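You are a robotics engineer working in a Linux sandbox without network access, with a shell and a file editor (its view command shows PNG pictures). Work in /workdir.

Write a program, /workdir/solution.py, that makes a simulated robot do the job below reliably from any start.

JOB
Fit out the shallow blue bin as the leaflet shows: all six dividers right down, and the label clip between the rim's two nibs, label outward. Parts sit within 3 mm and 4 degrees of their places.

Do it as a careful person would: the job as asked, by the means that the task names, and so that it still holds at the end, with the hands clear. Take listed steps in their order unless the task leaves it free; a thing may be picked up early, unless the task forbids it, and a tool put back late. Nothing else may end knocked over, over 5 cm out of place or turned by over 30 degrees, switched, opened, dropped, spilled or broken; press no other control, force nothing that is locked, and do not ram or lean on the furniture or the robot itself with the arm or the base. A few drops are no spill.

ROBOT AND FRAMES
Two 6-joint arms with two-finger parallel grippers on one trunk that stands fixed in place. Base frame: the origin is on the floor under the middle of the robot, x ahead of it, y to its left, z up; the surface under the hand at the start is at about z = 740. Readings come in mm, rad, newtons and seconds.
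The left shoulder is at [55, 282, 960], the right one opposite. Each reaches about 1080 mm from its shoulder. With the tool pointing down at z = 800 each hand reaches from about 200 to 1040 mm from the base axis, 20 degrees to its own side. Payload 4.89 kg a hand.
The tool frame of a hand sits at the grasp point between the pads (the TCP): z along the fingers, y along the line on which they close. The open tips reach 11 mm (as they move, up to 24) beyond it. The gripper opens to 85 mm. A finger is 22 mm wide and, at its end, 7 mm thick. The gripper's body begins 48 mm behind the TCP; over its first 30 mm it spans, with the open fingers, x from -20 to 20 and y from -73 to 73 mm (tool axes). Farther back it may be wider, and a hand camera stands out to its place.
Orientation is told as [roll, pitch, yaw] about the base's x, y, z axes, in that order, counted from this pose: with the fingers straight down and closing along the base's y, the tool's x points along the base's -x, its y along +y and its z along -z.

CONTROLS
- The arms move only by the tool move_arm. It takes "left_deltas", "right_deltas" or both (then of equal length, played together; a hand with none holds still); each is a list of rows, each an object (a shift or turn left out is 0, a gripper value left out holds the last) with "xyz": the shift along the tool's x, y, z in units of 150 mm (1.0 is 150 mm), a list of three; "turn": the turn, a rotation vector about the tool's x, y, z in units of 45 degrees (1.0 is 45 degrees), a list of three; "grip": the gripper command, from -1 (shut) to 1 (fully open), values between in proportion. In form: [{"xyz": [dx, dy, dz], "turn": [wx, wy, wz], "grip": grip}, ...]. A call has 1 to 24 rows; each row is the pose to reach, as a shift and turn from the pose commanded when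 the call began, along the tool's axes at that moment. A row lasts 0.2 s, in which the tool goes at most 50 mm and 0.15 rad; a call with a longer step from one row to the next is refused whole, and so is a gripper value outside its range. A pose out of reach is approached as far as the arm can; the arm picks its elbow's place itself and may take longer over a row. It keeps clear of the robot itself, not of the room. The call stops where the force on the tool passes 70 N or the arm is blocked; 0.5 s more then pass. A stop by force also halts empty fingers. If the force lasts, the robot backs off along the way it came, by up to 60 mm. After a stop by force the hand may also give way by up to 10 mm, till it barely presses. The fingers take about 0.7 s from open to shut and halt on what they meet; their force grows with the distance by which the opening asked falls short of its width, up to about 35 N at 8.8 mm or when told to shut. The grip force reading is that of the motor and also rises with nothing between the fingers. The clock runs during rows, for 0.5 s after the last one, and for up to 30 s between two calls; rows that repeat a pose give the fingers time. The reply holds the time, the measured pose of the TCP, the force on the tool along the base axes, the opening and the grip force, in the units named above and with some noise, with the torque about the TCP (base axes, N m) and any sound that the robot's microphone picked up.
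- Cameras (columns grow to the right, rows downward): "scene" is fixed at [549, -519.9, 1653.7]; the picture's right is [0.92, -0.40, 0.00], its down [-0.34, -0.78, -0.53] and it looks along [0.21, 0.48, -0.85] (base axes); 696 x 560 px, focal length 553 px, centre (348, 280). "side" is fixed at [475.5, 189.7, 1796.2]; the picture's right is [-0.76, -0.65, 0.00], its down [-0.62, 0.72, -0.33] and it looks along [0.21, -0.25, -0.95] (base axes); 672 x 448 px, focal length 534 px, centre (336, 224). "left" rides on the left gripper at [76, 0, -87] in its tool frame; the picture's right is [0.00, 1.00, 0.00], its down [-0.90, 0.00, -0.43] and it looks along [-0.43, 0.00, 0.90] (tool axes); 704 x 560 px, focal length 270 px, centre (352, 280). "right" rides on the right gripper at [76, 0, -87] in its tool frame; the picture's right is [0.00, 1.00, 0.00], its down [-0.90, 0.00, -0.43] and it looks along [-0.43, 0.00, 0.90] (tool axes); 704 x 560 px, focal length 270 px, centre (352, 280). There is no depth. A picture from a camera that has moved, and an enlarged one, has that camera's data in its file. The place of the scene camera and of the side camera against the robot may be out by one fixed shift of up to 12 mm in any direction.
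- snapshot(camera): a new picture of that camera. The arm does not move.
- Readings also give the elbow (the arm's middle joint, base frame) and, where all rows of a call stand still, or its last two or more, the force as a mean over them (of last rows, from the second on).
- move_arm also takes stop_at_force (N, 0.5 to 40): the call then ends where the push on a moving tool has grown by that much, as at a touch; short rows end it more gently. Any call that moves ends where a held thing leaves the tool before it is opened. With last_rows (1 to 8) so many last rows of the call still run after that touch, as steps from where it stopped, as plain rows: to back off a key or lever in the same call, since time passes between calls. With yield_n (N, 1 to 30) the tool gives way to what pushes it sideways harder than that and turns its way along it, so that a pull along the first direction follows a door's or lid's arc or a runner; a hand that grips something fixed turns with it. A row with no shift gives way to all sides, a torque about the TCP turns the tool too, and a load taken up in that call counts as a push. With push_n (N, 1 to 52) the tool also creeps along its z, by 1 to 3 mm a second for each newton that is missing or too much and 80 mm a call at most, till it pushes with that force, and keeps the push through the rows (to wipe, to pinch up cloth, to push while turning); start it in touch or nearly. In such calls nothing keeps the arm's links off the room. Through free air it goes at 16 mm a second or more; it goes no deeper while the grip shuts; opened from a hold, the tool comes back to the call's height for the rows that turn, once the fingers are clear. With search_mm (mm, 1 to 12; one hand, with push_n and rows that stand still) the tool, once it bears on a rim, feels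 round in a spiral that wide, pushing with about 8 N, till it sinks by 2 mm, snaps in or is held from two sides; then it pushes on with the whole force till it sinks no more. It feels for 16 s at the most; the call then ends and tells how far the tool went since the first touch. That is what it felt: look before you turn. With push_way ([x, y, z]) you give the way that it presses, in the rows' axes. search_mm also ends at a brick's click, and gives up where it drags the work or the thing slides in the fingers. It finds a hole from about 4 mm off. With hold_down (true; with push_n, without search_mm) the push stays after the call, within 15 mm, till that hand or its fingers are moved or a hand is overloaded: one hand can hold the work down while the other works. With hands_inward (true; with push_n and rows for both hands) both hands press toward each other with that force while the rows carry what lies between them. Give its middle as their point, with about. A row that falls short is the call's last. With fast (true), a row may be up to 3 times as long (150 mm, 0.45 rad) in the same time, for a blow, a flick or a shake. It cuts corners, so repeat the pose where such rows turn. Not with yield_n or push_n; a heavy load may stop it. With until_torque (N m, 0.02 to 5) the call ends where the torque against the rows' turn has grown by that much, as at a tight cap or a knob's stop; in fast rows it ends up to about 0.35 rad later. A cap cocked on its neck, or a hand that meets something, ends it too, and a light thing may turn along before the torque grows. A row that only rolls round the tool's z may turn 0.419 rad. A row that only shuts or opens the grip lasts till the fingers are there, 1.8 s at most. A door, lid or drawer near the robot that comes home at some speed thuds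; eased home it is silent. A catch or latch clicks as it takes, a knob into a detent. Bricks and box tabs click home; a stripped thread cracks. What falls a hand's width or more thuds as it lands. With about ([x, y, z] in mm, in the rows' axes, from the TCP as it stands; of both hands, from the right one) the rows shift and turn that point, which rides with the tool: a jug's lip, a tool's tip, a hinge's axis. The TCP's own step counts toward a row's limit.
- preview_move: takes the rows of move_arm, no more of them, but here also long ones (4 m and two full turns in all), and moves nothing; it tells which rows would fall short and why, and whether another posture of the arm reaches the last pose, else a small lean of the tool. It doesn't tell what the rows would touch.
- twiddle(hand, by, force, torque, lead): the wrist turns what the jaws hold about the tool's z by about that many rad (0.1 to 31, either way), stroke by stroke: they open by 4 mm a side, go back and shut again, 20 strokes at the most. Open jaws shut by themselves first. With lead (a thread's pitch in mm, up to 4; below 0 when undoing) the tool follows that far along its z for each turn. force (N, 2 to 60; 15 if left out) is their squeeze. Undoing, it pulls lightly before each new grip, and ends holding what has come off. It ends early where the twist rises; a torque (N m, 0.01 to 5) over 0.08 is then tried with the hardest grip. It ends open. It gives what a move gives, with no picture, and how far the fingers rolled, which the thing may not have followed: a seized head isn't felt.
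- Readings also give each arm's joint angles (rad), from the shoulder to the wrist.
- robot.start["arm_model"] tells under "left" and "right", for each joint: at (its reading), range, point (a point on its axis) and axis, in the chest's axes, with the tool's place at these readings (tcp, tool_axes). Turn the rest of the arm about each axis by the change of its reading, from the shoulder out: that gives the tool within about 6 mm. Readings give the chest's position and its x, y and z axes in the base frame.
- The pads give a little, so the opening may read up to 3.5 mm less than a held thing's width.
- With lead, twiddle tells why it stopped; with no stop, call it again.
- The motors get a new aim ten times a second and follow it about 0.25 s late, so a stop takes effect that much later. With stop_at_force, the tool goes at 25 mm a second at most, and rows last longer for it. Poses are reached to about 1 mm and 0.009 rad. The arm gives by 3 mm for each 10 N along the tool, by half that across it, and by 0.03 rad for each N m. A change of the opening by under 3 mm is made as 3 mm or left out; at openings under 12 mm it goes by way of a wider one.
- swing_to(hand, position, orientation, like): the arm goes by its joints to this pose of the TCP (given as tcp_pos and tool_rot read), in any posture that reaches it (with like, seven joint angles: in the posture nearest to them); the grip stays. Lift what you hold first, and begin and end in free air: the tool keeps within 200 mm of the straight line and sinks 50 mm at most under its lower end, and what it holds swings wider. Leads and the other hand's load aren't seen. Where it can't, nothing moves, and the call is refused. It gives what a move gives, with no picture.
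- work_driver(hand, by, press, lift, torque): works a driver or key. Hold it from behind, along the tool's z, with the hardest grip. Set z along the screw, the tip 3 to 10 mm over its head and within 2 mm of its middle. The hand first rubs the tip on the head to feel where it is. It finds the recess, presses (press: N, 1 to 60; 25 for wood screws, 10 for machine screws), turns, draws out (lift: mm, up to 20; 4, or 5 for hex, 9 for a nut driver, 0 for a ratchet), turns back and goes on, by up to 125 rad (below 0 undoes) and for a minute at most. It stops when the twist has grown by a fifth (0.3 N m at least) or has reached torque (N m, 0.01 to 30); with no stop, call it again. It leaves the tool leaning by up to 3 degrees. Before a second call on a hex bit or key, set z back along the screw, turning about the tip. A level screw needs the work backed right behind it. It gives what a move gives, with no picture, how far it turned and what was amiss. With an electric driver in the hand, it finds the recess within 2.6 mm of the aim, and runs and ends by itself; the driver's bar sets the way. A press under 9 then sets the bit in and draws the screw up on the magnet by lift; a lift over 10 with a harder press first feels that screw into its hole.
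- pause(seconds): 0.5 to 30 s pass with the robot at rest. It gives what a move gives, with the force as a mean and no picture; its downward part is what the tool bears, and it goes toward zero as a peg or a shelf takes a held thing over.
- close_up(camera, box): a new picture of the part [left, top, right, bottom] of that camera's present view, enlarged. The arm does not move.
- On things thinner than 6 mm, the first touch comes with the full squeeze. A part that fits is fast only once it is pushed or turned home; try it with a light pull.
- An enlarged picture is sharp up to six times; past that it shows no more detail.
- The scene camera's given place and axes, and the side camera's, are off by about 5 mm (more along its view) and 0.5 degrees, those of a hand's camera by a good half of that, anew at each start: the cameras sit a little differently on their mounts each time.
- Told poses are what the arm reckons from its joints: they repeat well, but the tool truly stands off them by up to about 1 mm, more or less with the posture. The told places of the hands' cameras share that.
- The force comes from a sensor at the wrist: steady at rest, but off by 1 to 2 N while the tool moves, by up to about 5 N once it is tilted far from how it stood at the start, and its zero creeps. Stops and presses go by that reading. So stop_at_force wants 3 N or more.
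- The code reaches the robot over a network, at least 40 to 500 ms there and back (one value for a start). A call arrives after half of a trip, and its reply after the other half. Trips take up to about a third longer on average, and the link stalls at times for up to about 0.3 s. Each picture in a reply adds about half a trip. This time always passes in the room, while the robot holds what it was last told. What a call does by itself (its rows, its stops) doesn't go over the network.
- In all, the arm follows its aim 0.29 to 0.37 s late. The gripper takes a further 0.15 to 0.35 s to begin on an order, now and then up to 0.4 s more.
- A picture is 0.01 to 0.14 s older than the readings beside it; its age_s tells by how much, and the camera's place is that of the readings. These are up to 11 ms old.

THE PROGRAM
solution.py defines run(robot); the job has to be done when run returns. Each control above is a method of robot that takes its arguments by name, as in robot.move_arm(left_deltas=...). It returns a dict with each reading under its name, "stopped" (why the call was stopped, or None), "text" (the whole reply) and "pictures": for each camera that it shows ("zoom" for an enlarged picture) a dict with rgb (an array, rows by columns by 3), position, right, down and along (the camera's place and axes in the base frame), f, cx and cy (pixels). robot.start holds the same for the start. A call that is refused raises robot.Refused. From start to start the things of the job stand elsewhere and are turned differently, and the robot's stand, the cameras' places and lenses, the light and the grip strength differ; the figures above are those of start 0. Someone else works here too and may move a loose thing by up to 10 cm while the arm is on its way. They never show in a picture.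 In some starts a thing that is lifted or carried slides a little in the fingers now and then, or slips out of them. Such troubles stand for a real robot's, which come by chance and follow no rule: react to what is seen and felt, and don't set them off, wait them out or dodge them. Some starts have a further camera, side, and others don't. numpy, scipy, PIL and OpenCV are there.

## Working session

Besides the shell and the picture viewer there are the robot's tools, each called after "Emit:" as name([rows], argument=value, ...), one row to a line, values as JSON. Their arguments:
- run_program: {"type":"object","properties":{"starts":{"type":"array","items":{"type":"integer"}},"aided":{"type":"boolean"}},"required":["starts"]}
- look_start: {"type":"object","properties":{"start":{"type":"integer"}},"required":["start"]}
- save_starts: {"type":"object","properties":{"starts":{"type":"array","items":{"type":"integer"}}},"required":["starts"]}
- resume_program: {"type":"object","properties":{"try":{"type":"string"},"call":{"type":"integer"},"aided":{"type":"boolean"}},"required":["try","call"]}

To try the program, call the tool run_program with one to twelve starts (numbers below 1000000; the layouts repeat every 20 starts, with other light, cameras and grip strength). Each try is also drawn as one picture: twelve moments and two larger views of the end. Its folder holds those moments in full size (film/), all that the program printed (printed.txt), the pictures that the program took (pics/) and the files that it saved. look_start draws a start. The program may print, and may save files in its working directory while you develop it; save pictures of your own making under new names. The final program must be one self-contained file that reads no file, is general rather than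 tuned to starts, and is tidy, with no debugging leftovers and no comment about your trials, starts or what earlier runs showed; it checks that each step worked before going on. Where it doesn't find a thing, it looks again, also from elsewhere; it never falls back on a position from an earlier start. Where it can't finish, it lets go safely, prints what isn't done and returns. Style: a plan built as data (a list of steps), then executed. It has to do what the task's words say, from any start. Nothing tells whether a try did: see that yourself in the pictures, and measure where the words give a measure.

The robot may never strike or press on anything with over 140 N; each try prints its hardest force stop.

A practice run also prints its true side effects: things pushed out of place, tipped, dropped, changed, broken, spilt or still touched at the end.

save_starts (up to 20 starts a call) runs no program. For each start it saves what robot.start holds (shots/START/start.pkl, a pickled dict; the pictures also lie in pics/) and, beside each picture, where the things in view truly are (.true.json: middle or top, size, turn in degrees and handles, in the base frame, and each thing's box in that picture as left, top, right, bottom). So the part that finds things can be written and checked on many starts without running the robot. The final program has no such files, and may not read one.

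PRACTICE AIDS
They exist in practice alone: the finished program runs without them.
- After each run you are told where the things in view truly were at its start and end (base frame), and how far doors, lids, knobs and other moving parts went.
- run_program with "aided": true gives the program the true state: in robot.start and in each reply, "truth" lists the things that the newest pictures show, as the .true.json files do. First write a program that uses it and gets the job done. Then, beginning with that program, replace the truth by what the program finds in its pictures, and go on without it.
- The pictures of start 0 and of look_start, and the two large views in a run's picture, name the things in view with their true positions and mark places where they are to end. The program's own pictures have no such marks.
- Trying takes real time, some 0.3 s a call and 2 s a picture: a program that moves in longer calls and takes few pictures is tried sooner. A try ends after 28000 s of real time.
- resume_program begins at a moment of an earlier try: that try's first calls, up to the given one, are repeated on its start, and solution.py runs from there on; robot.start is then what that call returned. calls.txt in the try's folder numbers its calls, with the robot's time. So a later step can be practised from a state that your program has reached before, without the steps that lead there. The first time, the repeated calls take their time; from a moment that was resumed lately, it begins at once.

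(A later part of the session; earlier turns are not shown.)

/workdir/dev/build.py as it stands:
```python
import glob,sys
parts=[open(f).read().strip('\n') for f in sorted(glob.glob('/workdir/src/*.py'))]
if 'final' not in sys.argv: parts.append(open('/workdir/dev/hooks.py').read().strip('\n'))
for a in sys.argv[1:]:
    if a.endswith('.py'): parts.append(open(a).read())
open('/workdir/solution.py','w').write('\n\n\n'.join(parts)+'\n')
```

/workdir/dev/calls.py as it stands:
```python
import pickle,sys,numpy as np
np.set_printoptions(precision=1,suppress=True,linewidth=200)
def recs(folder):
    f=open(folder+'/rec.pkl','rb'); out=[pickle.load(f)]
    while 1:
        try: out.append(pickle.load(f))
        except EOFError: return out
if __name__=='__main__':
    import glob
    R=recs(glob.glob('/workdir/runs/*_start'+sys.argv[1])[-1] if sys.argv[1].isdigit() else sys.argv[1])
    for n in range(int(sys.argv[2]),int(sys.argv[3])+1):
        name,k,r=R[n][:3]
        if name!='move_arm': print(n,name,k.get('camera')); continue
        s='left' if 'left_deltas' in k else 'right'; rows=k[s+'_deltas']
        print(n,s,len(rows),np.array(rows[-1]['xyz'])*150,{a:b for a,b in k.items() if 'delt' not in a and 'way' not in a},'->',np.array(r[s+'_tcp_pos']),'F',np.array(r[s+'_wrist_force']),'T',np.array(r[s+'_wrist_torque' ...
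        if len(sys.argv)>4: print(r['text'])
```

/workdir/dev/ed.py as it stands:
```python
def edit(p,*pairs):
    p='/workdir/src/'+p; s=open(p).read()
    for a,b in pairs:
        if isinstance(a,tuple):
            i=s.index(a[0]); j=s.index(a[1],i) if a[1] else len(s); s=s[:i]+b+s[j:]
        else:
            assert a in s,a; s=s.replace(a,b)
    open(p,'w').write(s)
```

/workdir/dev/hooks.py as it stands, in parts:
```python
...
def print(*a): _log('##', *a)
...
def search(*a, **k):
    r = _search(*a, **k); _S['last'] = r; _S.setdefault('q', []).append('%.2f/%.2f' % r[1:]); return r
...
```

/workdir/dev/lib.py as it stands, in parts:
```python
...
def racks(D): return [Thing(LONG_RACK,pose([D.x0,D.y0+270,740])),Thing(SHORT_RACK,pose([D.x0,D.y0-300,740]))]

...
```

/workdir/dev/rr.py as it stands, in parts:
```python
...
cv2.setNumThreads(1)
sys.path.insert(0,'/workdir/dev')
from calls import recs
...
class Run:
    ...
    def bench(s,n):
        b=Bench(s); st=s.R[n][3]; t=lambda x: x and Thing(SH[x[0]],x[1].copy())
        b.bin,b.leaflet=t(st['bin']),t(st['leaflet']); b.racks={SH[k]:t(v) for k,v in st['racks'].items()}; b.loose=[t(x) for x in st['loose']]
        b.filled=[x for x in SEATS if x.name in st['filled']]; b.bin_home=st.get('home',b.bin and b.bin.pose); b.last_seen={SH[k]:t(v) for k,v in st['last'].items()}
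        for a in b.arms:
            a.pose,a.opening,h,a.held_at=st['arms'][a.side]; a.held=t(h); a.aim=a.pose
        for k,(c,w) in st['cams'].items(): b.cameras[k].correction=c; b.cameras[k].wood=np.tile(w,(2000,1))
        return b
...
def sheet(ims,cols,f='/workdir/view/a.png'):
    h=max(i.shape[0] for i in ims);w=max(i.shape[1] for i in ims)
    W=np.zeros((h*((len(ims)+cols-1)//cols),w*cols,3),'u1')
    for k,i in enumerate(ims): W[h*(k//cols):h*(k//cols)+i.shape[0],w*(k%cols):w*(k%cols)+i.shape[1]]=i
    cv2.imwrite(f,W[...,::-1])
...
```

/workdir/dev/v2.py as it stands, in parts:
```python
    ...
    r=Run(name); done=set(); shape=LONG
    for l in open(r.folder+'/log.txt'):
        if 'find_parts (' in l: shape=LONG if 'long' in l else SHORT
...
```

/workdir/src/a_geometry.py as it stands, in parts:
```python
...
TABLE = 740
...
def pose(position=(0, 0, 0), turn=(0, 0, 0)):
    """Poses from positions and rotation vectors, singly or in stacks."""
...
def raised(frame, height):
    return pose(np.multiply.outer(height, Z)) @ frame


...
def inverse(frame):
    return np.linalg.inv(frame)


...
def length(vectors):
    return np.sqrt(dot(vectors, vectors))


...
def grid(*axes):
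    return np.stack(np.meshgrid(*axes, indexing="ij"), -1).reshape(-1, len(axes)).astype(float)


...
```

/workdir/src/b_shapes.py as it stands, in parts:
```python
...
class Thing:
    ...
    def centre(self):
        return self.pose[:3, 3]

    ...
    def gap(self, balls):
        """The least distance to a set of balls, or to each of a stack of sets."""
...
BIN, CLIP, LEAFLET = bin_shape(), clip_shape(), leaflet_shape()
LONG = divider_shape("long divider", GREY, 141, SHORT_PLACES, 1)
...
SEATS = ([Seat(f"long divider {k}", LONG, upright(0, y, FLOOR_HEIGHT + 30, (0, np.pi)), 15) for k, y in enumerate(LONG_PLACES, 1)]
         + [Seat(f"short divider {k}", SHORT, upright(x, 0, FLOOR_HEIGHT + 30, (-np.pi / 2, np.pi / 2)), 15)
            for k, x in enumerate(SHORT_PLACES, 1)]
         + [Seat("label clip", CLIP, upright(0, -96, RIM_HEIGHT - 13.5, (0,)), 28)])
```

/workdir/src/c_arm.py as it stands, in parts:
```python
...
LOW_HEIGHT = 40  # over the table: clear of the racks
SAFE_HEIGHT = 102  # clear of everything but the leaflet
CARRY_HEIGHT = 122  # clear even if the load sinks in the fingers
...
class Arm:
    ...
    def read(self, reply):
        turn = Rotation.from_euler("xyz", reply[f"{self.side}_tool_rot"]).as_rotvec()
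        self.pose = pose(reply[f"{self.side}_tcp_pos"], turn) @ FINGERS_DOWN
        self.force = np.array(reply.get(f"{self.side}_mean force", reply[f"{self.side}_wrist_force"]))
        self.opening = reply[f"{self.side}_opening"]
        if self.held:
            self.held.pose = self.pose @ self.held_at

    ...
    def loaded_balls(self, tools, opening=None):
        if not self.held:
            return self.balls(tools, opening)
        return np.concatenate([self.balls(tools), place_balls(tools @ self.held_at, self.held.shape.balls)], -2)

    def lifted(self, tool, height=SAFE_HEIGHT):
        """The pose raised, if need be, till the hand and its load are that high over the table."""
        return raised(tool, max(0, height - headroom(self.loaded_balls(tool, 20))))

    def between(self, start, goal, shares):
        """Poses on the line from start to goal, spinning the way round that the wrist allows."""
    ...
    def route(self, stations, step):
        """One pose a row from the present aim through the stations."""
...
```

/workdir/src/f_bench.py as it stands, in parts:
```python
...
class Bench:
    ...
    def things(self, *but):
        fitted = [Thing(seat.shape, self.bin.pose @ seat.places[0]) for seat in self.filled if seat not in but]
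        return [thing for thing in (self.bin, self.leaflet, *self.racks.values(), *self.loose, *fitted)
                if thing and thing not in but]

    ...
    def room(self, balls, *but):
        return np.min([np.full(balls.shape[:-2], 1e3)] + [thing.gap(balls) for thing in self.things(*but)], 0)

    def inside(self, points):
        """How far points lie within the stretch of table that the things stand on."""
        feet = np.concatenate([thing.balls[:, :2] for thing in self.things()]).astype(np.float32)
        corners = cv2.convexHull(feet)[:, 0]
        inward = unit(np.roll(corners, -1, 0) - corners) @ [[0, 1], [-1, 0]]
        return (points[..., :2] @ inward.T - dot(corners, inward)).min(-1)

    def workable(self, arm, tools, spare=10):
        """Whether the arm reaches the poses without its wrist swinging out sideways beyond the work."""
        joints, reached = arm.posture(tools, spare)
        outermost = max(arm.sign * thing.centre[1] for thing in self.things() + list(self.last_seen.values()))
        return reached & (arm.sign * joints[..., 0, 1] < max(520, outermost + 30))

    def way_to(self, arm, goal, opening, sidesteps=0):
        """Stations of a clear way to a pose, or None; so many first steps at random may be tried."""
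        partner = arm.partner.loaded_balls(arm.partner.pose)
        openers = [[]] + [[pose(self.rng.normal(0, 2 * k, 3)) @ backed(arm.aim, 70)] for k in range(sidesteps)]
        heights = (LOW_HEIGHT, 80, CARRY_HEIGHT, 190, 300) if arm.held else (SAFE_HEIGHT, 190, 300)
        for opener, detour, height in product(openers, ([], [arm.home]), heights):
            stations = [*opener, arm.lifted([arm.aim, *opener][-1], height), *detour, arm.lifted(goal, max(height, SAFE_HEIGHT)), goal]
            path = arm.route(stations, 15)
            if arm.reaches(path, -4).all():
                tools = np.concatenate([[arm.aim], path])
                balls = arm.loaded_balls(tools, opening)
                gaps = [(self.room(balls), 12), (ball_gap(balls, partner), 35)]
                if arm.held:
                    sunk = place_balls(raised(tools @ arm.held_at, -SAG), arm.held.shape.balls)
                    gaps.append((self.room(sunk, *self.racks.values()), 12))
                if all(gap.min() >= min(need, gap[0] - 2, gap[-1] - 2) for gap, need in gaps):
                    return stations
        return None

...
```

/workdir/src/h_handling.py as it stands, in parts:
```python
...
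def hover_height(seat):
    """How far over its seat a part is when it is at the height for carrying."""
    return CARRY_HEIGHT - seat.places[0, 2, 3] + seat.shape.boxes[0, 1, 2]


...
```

```bash
cd /workdir && cat dev/rr.py | head -70; cat > /tmp/e2.py <<'EOF'
import sys; sys.path.insert(0,'/workdir/dev')
from ed import edit
edit('f_bench.py',
 ('''    def way_to(self''', '''    def exposure(self, starts, ends):
        """For each line between two sets of poses: its length, counted more where it is not over bare table."""
        spots = np.linspace(starts[:, None, :3, 3], ends[:, :3, 3], 14)
        spots[..., 2] = TABLE
        balls = np.insert(spots, 3, 40, -1)[..., None, :]
        weights = (0.15 + (self.room(balls) < 0) + 2 * (self.bin.gap(balls) < -20)
                   + np.maximum(-self.inside(spots) - 50, 0) / 30)
        return weights.mean(0) * length(spots[-1] - spots[0])

    def way_round(self, arm, goal):
        """Two stations by which the load goes round the other things rather than over them."""
        shifts = pose(grid(np.arange(-270, 271, 45), np.arange(-180, 181, 45), [0]))
        first, second = (tools[self.workable(arm, tools) & (self.room(arm.loaded_balls(tools)) > 25)]
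                         for tools in shifts @ arm.between(arm.lifted(arm.aim, LOW_HEIGHT), goal, (1 / 3, 2 / 3))[:, None])
        if not (len(first) and len(second)):
            return []
        loads = [tools @ arm.held_at for tools in (arm.aim[None], first, second, goal[None])]
        legs = [self.exposure(starts, ends) for starts, ends in zip(loads, loads[1:])]
        i, k = np.unravel_index(np.argmin(legs[0].T + legs[1] + legs[2].T), legs[1].shape)
        return [first[i], second[k]]

    def way_to(self'''),
 ('''        for opener, detour, height in product(openers, ([], [arm.home]), heights):
            stations = [*opener, arm.lifted([arm.aim, *opener][-1], height), *detour, arm.lifted(goal, max(height, SAFE_HEIGHT)), goal]
''', '''        detours = [[], [arm.home]]
        if arm.held and arm.held.shape is CLIP and length(goal[:2, 3] - arm.aim[:2, 3]) > 120:
            detours.insert(0, self.way_round(arm, goal))
        for opener, detour, height in product(openers, detours, heights):
            aloft = [arm.lifted(station, height) for station in ([arm.aim, *opener][-1], *detour)]
            stations = [*opener, *aloft, arm.lifted(goal, max(height, SAFE_HEIGHT)), goal]
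'''))
EOF
python /tmp/e2.py && python dev/build.py
```

```text
"""offline access to a recorded run, with the present source"""
import pickle,json,time,sys,glob,os
os.environ['OMP_NUM_THREADS']=os.environ['OPENBLAS_NUM_THREADS']='1'
for f in sorted(glob.glob('/workdir/src/*.py')): exec(compile(open(f).read(),f,'exec'))
np.set_printoptions(precision=2,suppress=True,linewidth=200)
cv2.setNumThreads(1)
sys.path.insert(0,'/workdir/dev')
from calls import recs
SH={s.name:s for s in (BIN,LEAFLET,LONG,SHORT,CLIP,LONG_RACK,SHORT_RACK)}
class Run:
    class Refused(Exception): pass
    def __init__(s,n):
        s.folder=sorted(glob.glob(f'/workdir/runs/*_start{n}'))[-1] if str(n).isdigit() else '/workdir/runs/'+n
        s.R=[r for r in recs(s.folder) if not(isinstance(r,tuple) and isinstance(r[2],str))]; s.start=s.R[0]
        files=sorted((f for f in glob.glob(s.folder+'/pics/*.png') if not os.path.basename(f).startswith('000_')),key=lambda f:int(os.path.basename(f).split('_')[0]))
        s.pics=[n for n in range(1,len(s.R)) if s.R[n][0] in('snapshot','close_up')]
        s.file=dict(zip(s.pics[::-1],files[::-1]))
    def bench(s,n):
        b=Bench(s); st=s.R[n][3]; t=lambda x: x and Thing(SH[x[0]],x[1].copy())
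        b.bin,b.leaflet=t(st['bin']),t(st['leaflet']); b.racks={SH[k]:t(v) for k,v in st['racks'].items()}; b.loose=[t(x) for x in st['loose']]
        b.filled=[x for x in SEATS if x.name in st['filled']]; b.bin_home=st.get('home',b.bin and b.bin.pose); b.last_seen={SH[k]:t(v) for k,v in st['last'].items()}
        for a in b.arms:
            a.pose,a.opening,h,a.held_at=st['arms'][a.side]; a.held=t(h); a.aim=a.pose
        for k,(c,w) in st['cams'].items(): b.cameras[k].correction=c; b.cameras[k].wood=np.tile(w,(2000,1))
        return b
    def view(s,b,n):
        name,k,r,st=s.R[n]; p=dict(next(iter(r['pictures'].values()))); p['rgb']=cv2.imread(s.file[n])[...,::-1]
        v=View(b.cameras[k['camera']],p,np.concatenate([a.balls(*st['arms'][a.side][:2]) for a in b.arms])); v.truth=r.get('truth'); return v
    def last_views(s,b,n,count): return [s.view(b,k) for k in [k for k in s.pics if k<=n][-count:]]
PAL=np.zeros((64,3),"u1"); PAL[[1,2,6,8,10,14,16,32]]=[[200,170,120],[220,220,220],[50,50,50],[0,60,255],[130,190,255],[0,120,120],[255,255,0],[255,0,0]]
def draw(v,things,k=1,classes=False,hidden=()):
    im=(PAL[v.classes] if classes else v.rgb).copy()
    if classes:
        m=cv2.resize(v.robot_depth,tuple(v.size.tolist()),interpolation=0)<1e4; im[m]=im[m]//2+np.array([0,80,0],'u1')
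    im=cv2.resize(im,None,fx=k,fy=k,interpolation=cv2.INTER_CUBIC if k>1 else cv2.INTER_AREA)
    for t in things:
        v.hide_behind([u for u in list(things)+list(hidden) if u is not t]); m=Match(v,t.shape,t.pose[None],0.8); px=v.pixels(m.seen[0])
        for p,vis,o,s in zip(px,m.visible[0],m.outline[0],m.support[0]):
            if vis: cv2.circle(im,tuple(np.round((p*k-.5)*16).astype(int).tolist()),20,(0,255,0) if s>.4 else (255,0,255) if o else (255,128,0),-1,cv2.LINE_AA,4)
    return im
def sheet(ims,cols,f='/workdir/view/a.png'):
    h=max(i.shape[0] for i in ims);w=max(i.shape[1] for i in ims)
    W=np.zeros((h*((len(ims)+cols-1)//cols),w*cols,3),'u1')
    for k,i in enumerate(ims): W[h*(k//cols):h*(k//cols)+i.shape[0],w*(k%cols):w*(k%cols)+i.shape[1]]=i
    cv2.imwrite(f,W[...,::-1])
def desc(t): return f"{t.centre.round(1)} yaw {yaw_of(t.pose)/DEG:.1f} tilt {np.arccos(np.clip(t.pose[2,2],-1,1))/DEG:.1f}"
Thing.__repr__=lambda t:t.shape.name+' '+desc(t); Shape.__repr__=lambda s:s.name; Grasp.__repr__=lambda g:f'G({g.tool[:3,3].round(1)} z{g.tool[:3,2].round(2)} w{g.width:.0f} c{g.cost:.2f})'; Seat.__repr__=lambda s:s.name
```

```bash
cd /workdir && cat > dev/routes.py <<'EOF'
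from rr import *
import re
ims=[]
for n in range(100,120):
    r=Run(n); log=open(r.folder+'/log.txt').read()
    m=re.search(r'(\d+)\s+line_up \((\w+), label clip',log)
    if not m: continue
    b=r.bench(int(m[1])); arm=b.holder
    if not arm: continue
    arm.partner.pose=arm.partner.aim=arm.partner.home
    seat=SEATS[-1]; goal=raised(b.bin.pose@seat.places[0]@inverse(arm.held_at),hover_height(seat))
    t=time.time(); st=b.way_to(arm,goal,None); t=time.time()-t
    print(n,len(st or []),'%.1f s'%t)
    im=np.full((330,400,3),255,'u1'); x0=b.racks[LONG].centre[0] if LONG in b.racks else 800
    P=lambda p:(int(200-(p[1]-220)*.45),int(190-(p[0]-x0)*.45))
    cv2.line(im,P((x0-210,800)),P((x0-210,-800)),(0,0,0))
    for th in b.things():
        for q in th.balls: cv2.circle(im,P(q),1,(120,120,220) if th is b.bin else (170,170,170),-1)
    path=np.r_[[arm.aim],arm.route(st,15)]@arm.held_at
    for q in path: cv2.circle(im,P(q[:3,3]),2,(255,int(np.clip((q[2,3]-790)*2.5,0,255)),0),-1)
    cv2.putText(im,f'{n} {arm.side}',(5,20),0,.6,(0,0,0)); ims.append(im)
sheet(ims,5)
EOF
cd dev && python routes.py
```

```text
100 5 0.2 s
102 5 0.1 s
104 5 0.1 s
105 5 0.2 s
106 5 0.1 s
107 5 0.1 s
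108 5 0.1 s
109 5 0.1 s
110 5 0.1 s
111 5 0.1 s
112 5 0.1 s
113 5 0.1 s
114 5 0.1 s
115 5 0.1 s
116 5 0.2 s
117 5 0.1 s
118 5 0.1 s
119 5 0.2 s
```

View /workdir/view/a.png

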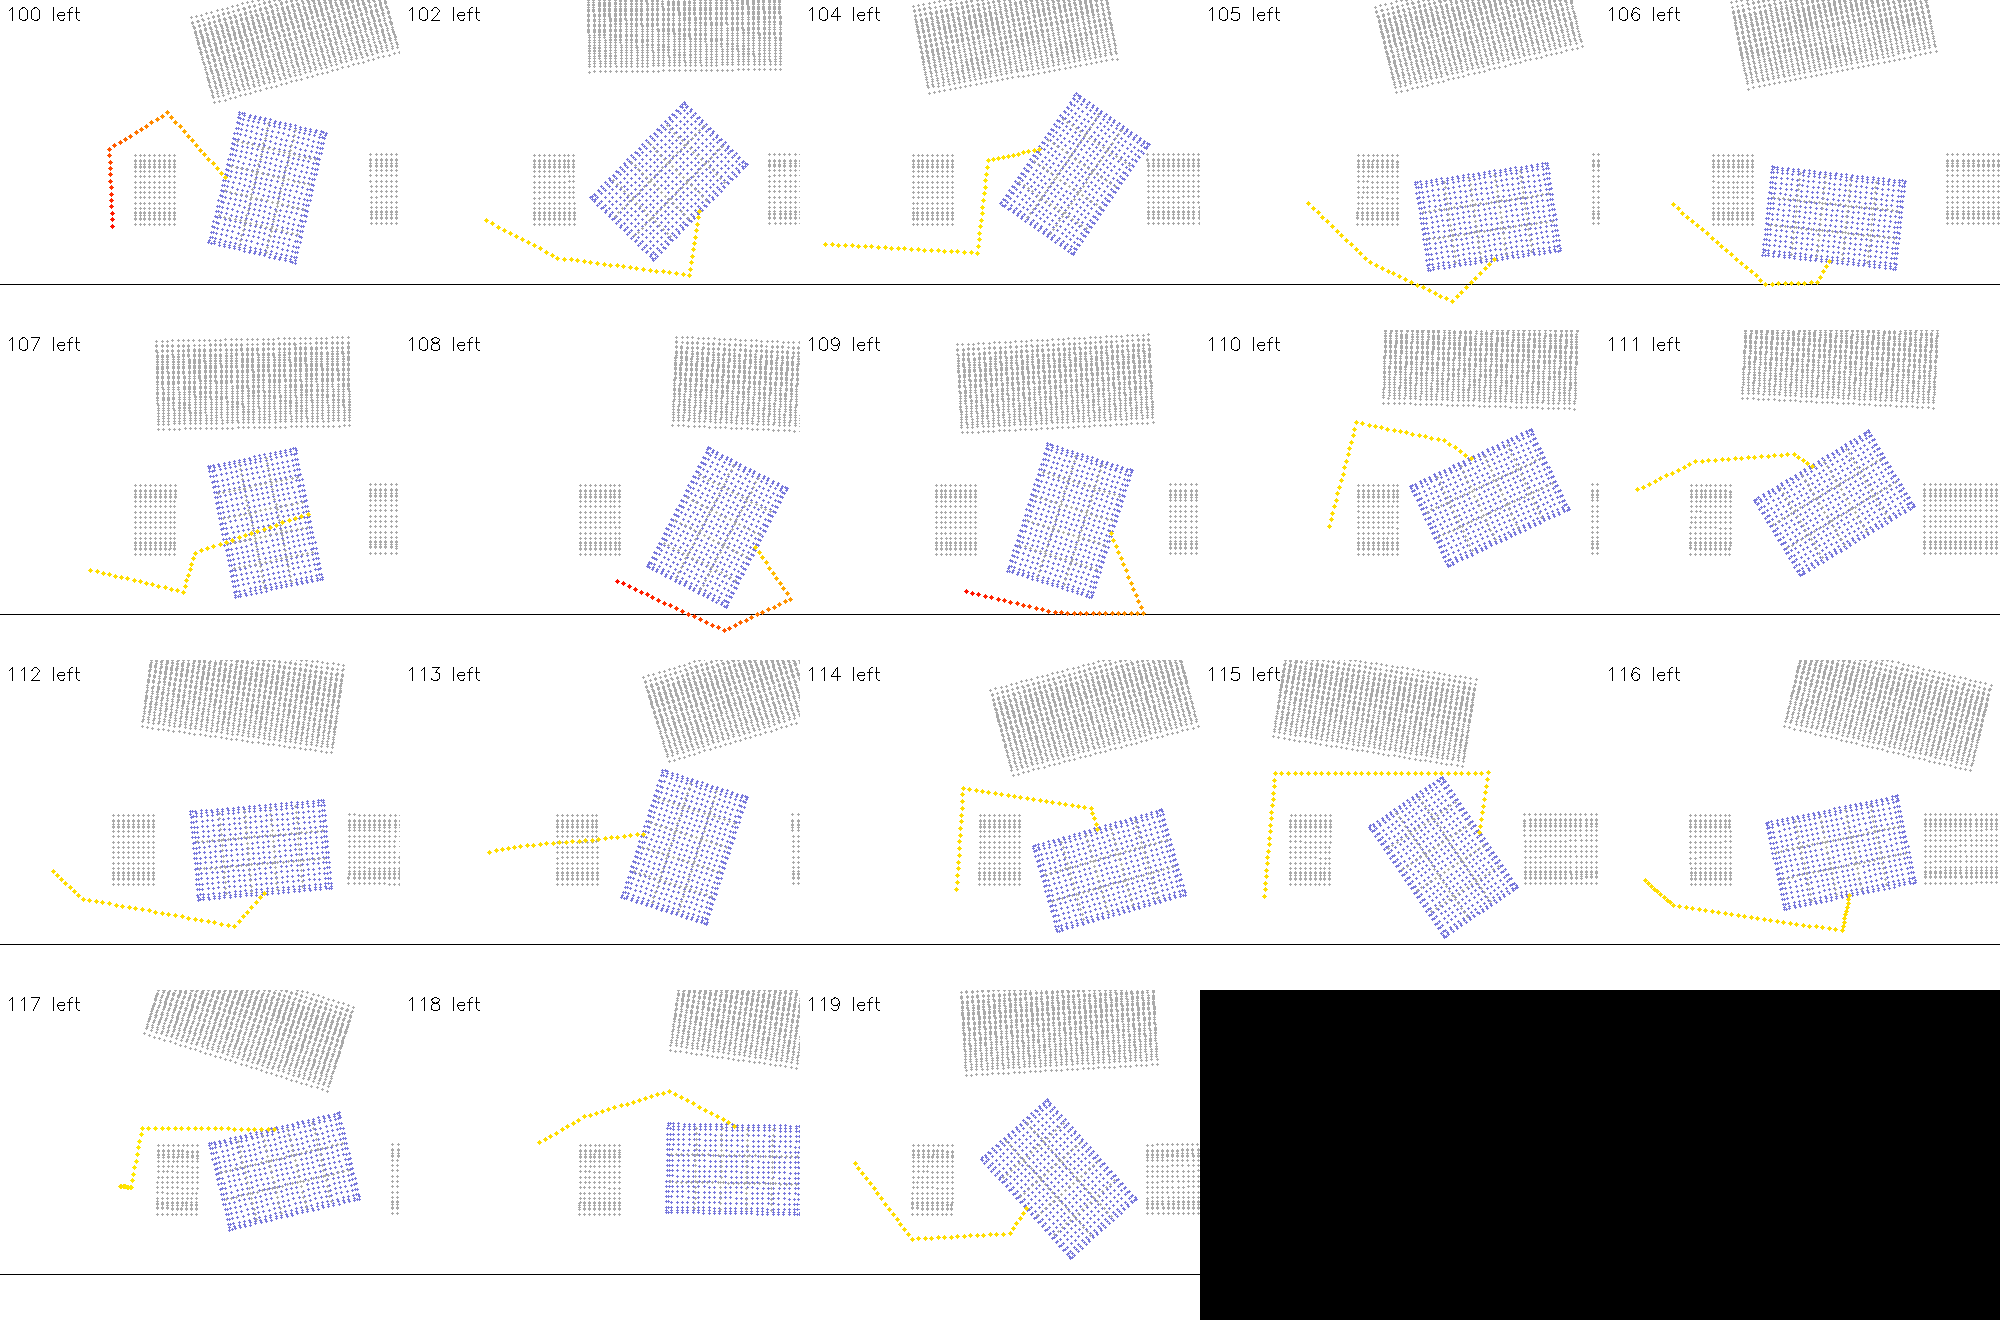

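```bash
cd /workdir && cat > /tmp/e3.py <<'EOF'
import sys; sys.path.insert(0,'/workdir/dev')
from ed import edit
edit('f_bench.py',
 ('def inside(self, points):','def inside(self, points, *but):'),
 ('for thing in self.things()]).astype','for thing in self.things(*but)]).astype'),
 (('    def exposure(', '    def way_to('), '''    def exposure(self, starts, ends):
        """For each line between two sets of poses: its length, counted more where it is not over bare table."""
        spots = np.linspace(starts[:, None, :3, 3], ends[:, :3, 3], 14)
        spots[..., 2] = TABLE
        balls = np.insert(spots, 3, 35, -1)[..., None, :]
        astray = np.maximum(-self.inside(spots, self.bin, *SEATS) - 50, 0)
        weights = 0.15 + (self.room(balls) < 0) + 2 * (self.bin.gap(balls) < -25) + astray / 20
        return weights.mean(0) * length(spots[-1] - spots[0])

    def way_round(self, arm, goal):
        """Two stations by which the load goes round the other things rather than over them."""
        near, far = arm.between(arm.aim, goal, (1 / 3, 2 / 3))
        shifts = pose(grid(np.arange(-270, 271, 45), np.arange(-180, 181, 45), [0]))
        first, second = (tools[self.workable(arm, tools) & (self.room(arm.loaded_balls(tools)) > 25)]
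                         for tools in (shifts @ near, shifts @ arm.lifted(far, CARRY_HEIGHT)))
        if not (len(first) and len(second)):
            return []
        loads = [tools @ arm.held_at for tools in (arm.aim[None], first, second, goal[None])]
        legs = [self.exposure(starts, ends) for starts, ends in zip(loads, loads[1:])]
        i, k = np.unravel_index(np.argmin(legs[0].T + legs[1] + legs[2].T), legs[1].shape)
        return [first[i], second[k]]

'''))
EOF
python /tmp/e3.py && python dev/build.py && cd dev && sed -i 's/^sheet(ims,5)/sheet([cv2.resize(i,None,fx=.7,fy=.7,interpolation=cv2.INTER_AREA) for i in ims],5)/' routes.py && python routes.py | tr '\n' ' '
```

```text
100 5 0.2 s 102 5 0.2 s 104 5 0.1 s 105 5 0.2 s 106 5 0.1 s 107 5 0.1 s 108 5 0.1 s 109 5 0.1 s 110 5 0.1 s 111 5 0.1 s 112 5 0.1 s 113 5 0.1 s 114 5 0.1 s 115 5 0.1 s 116 5 0.2 s 117 5 0.1 s 118 5 0.1 s 119 5 0.1 s 
```

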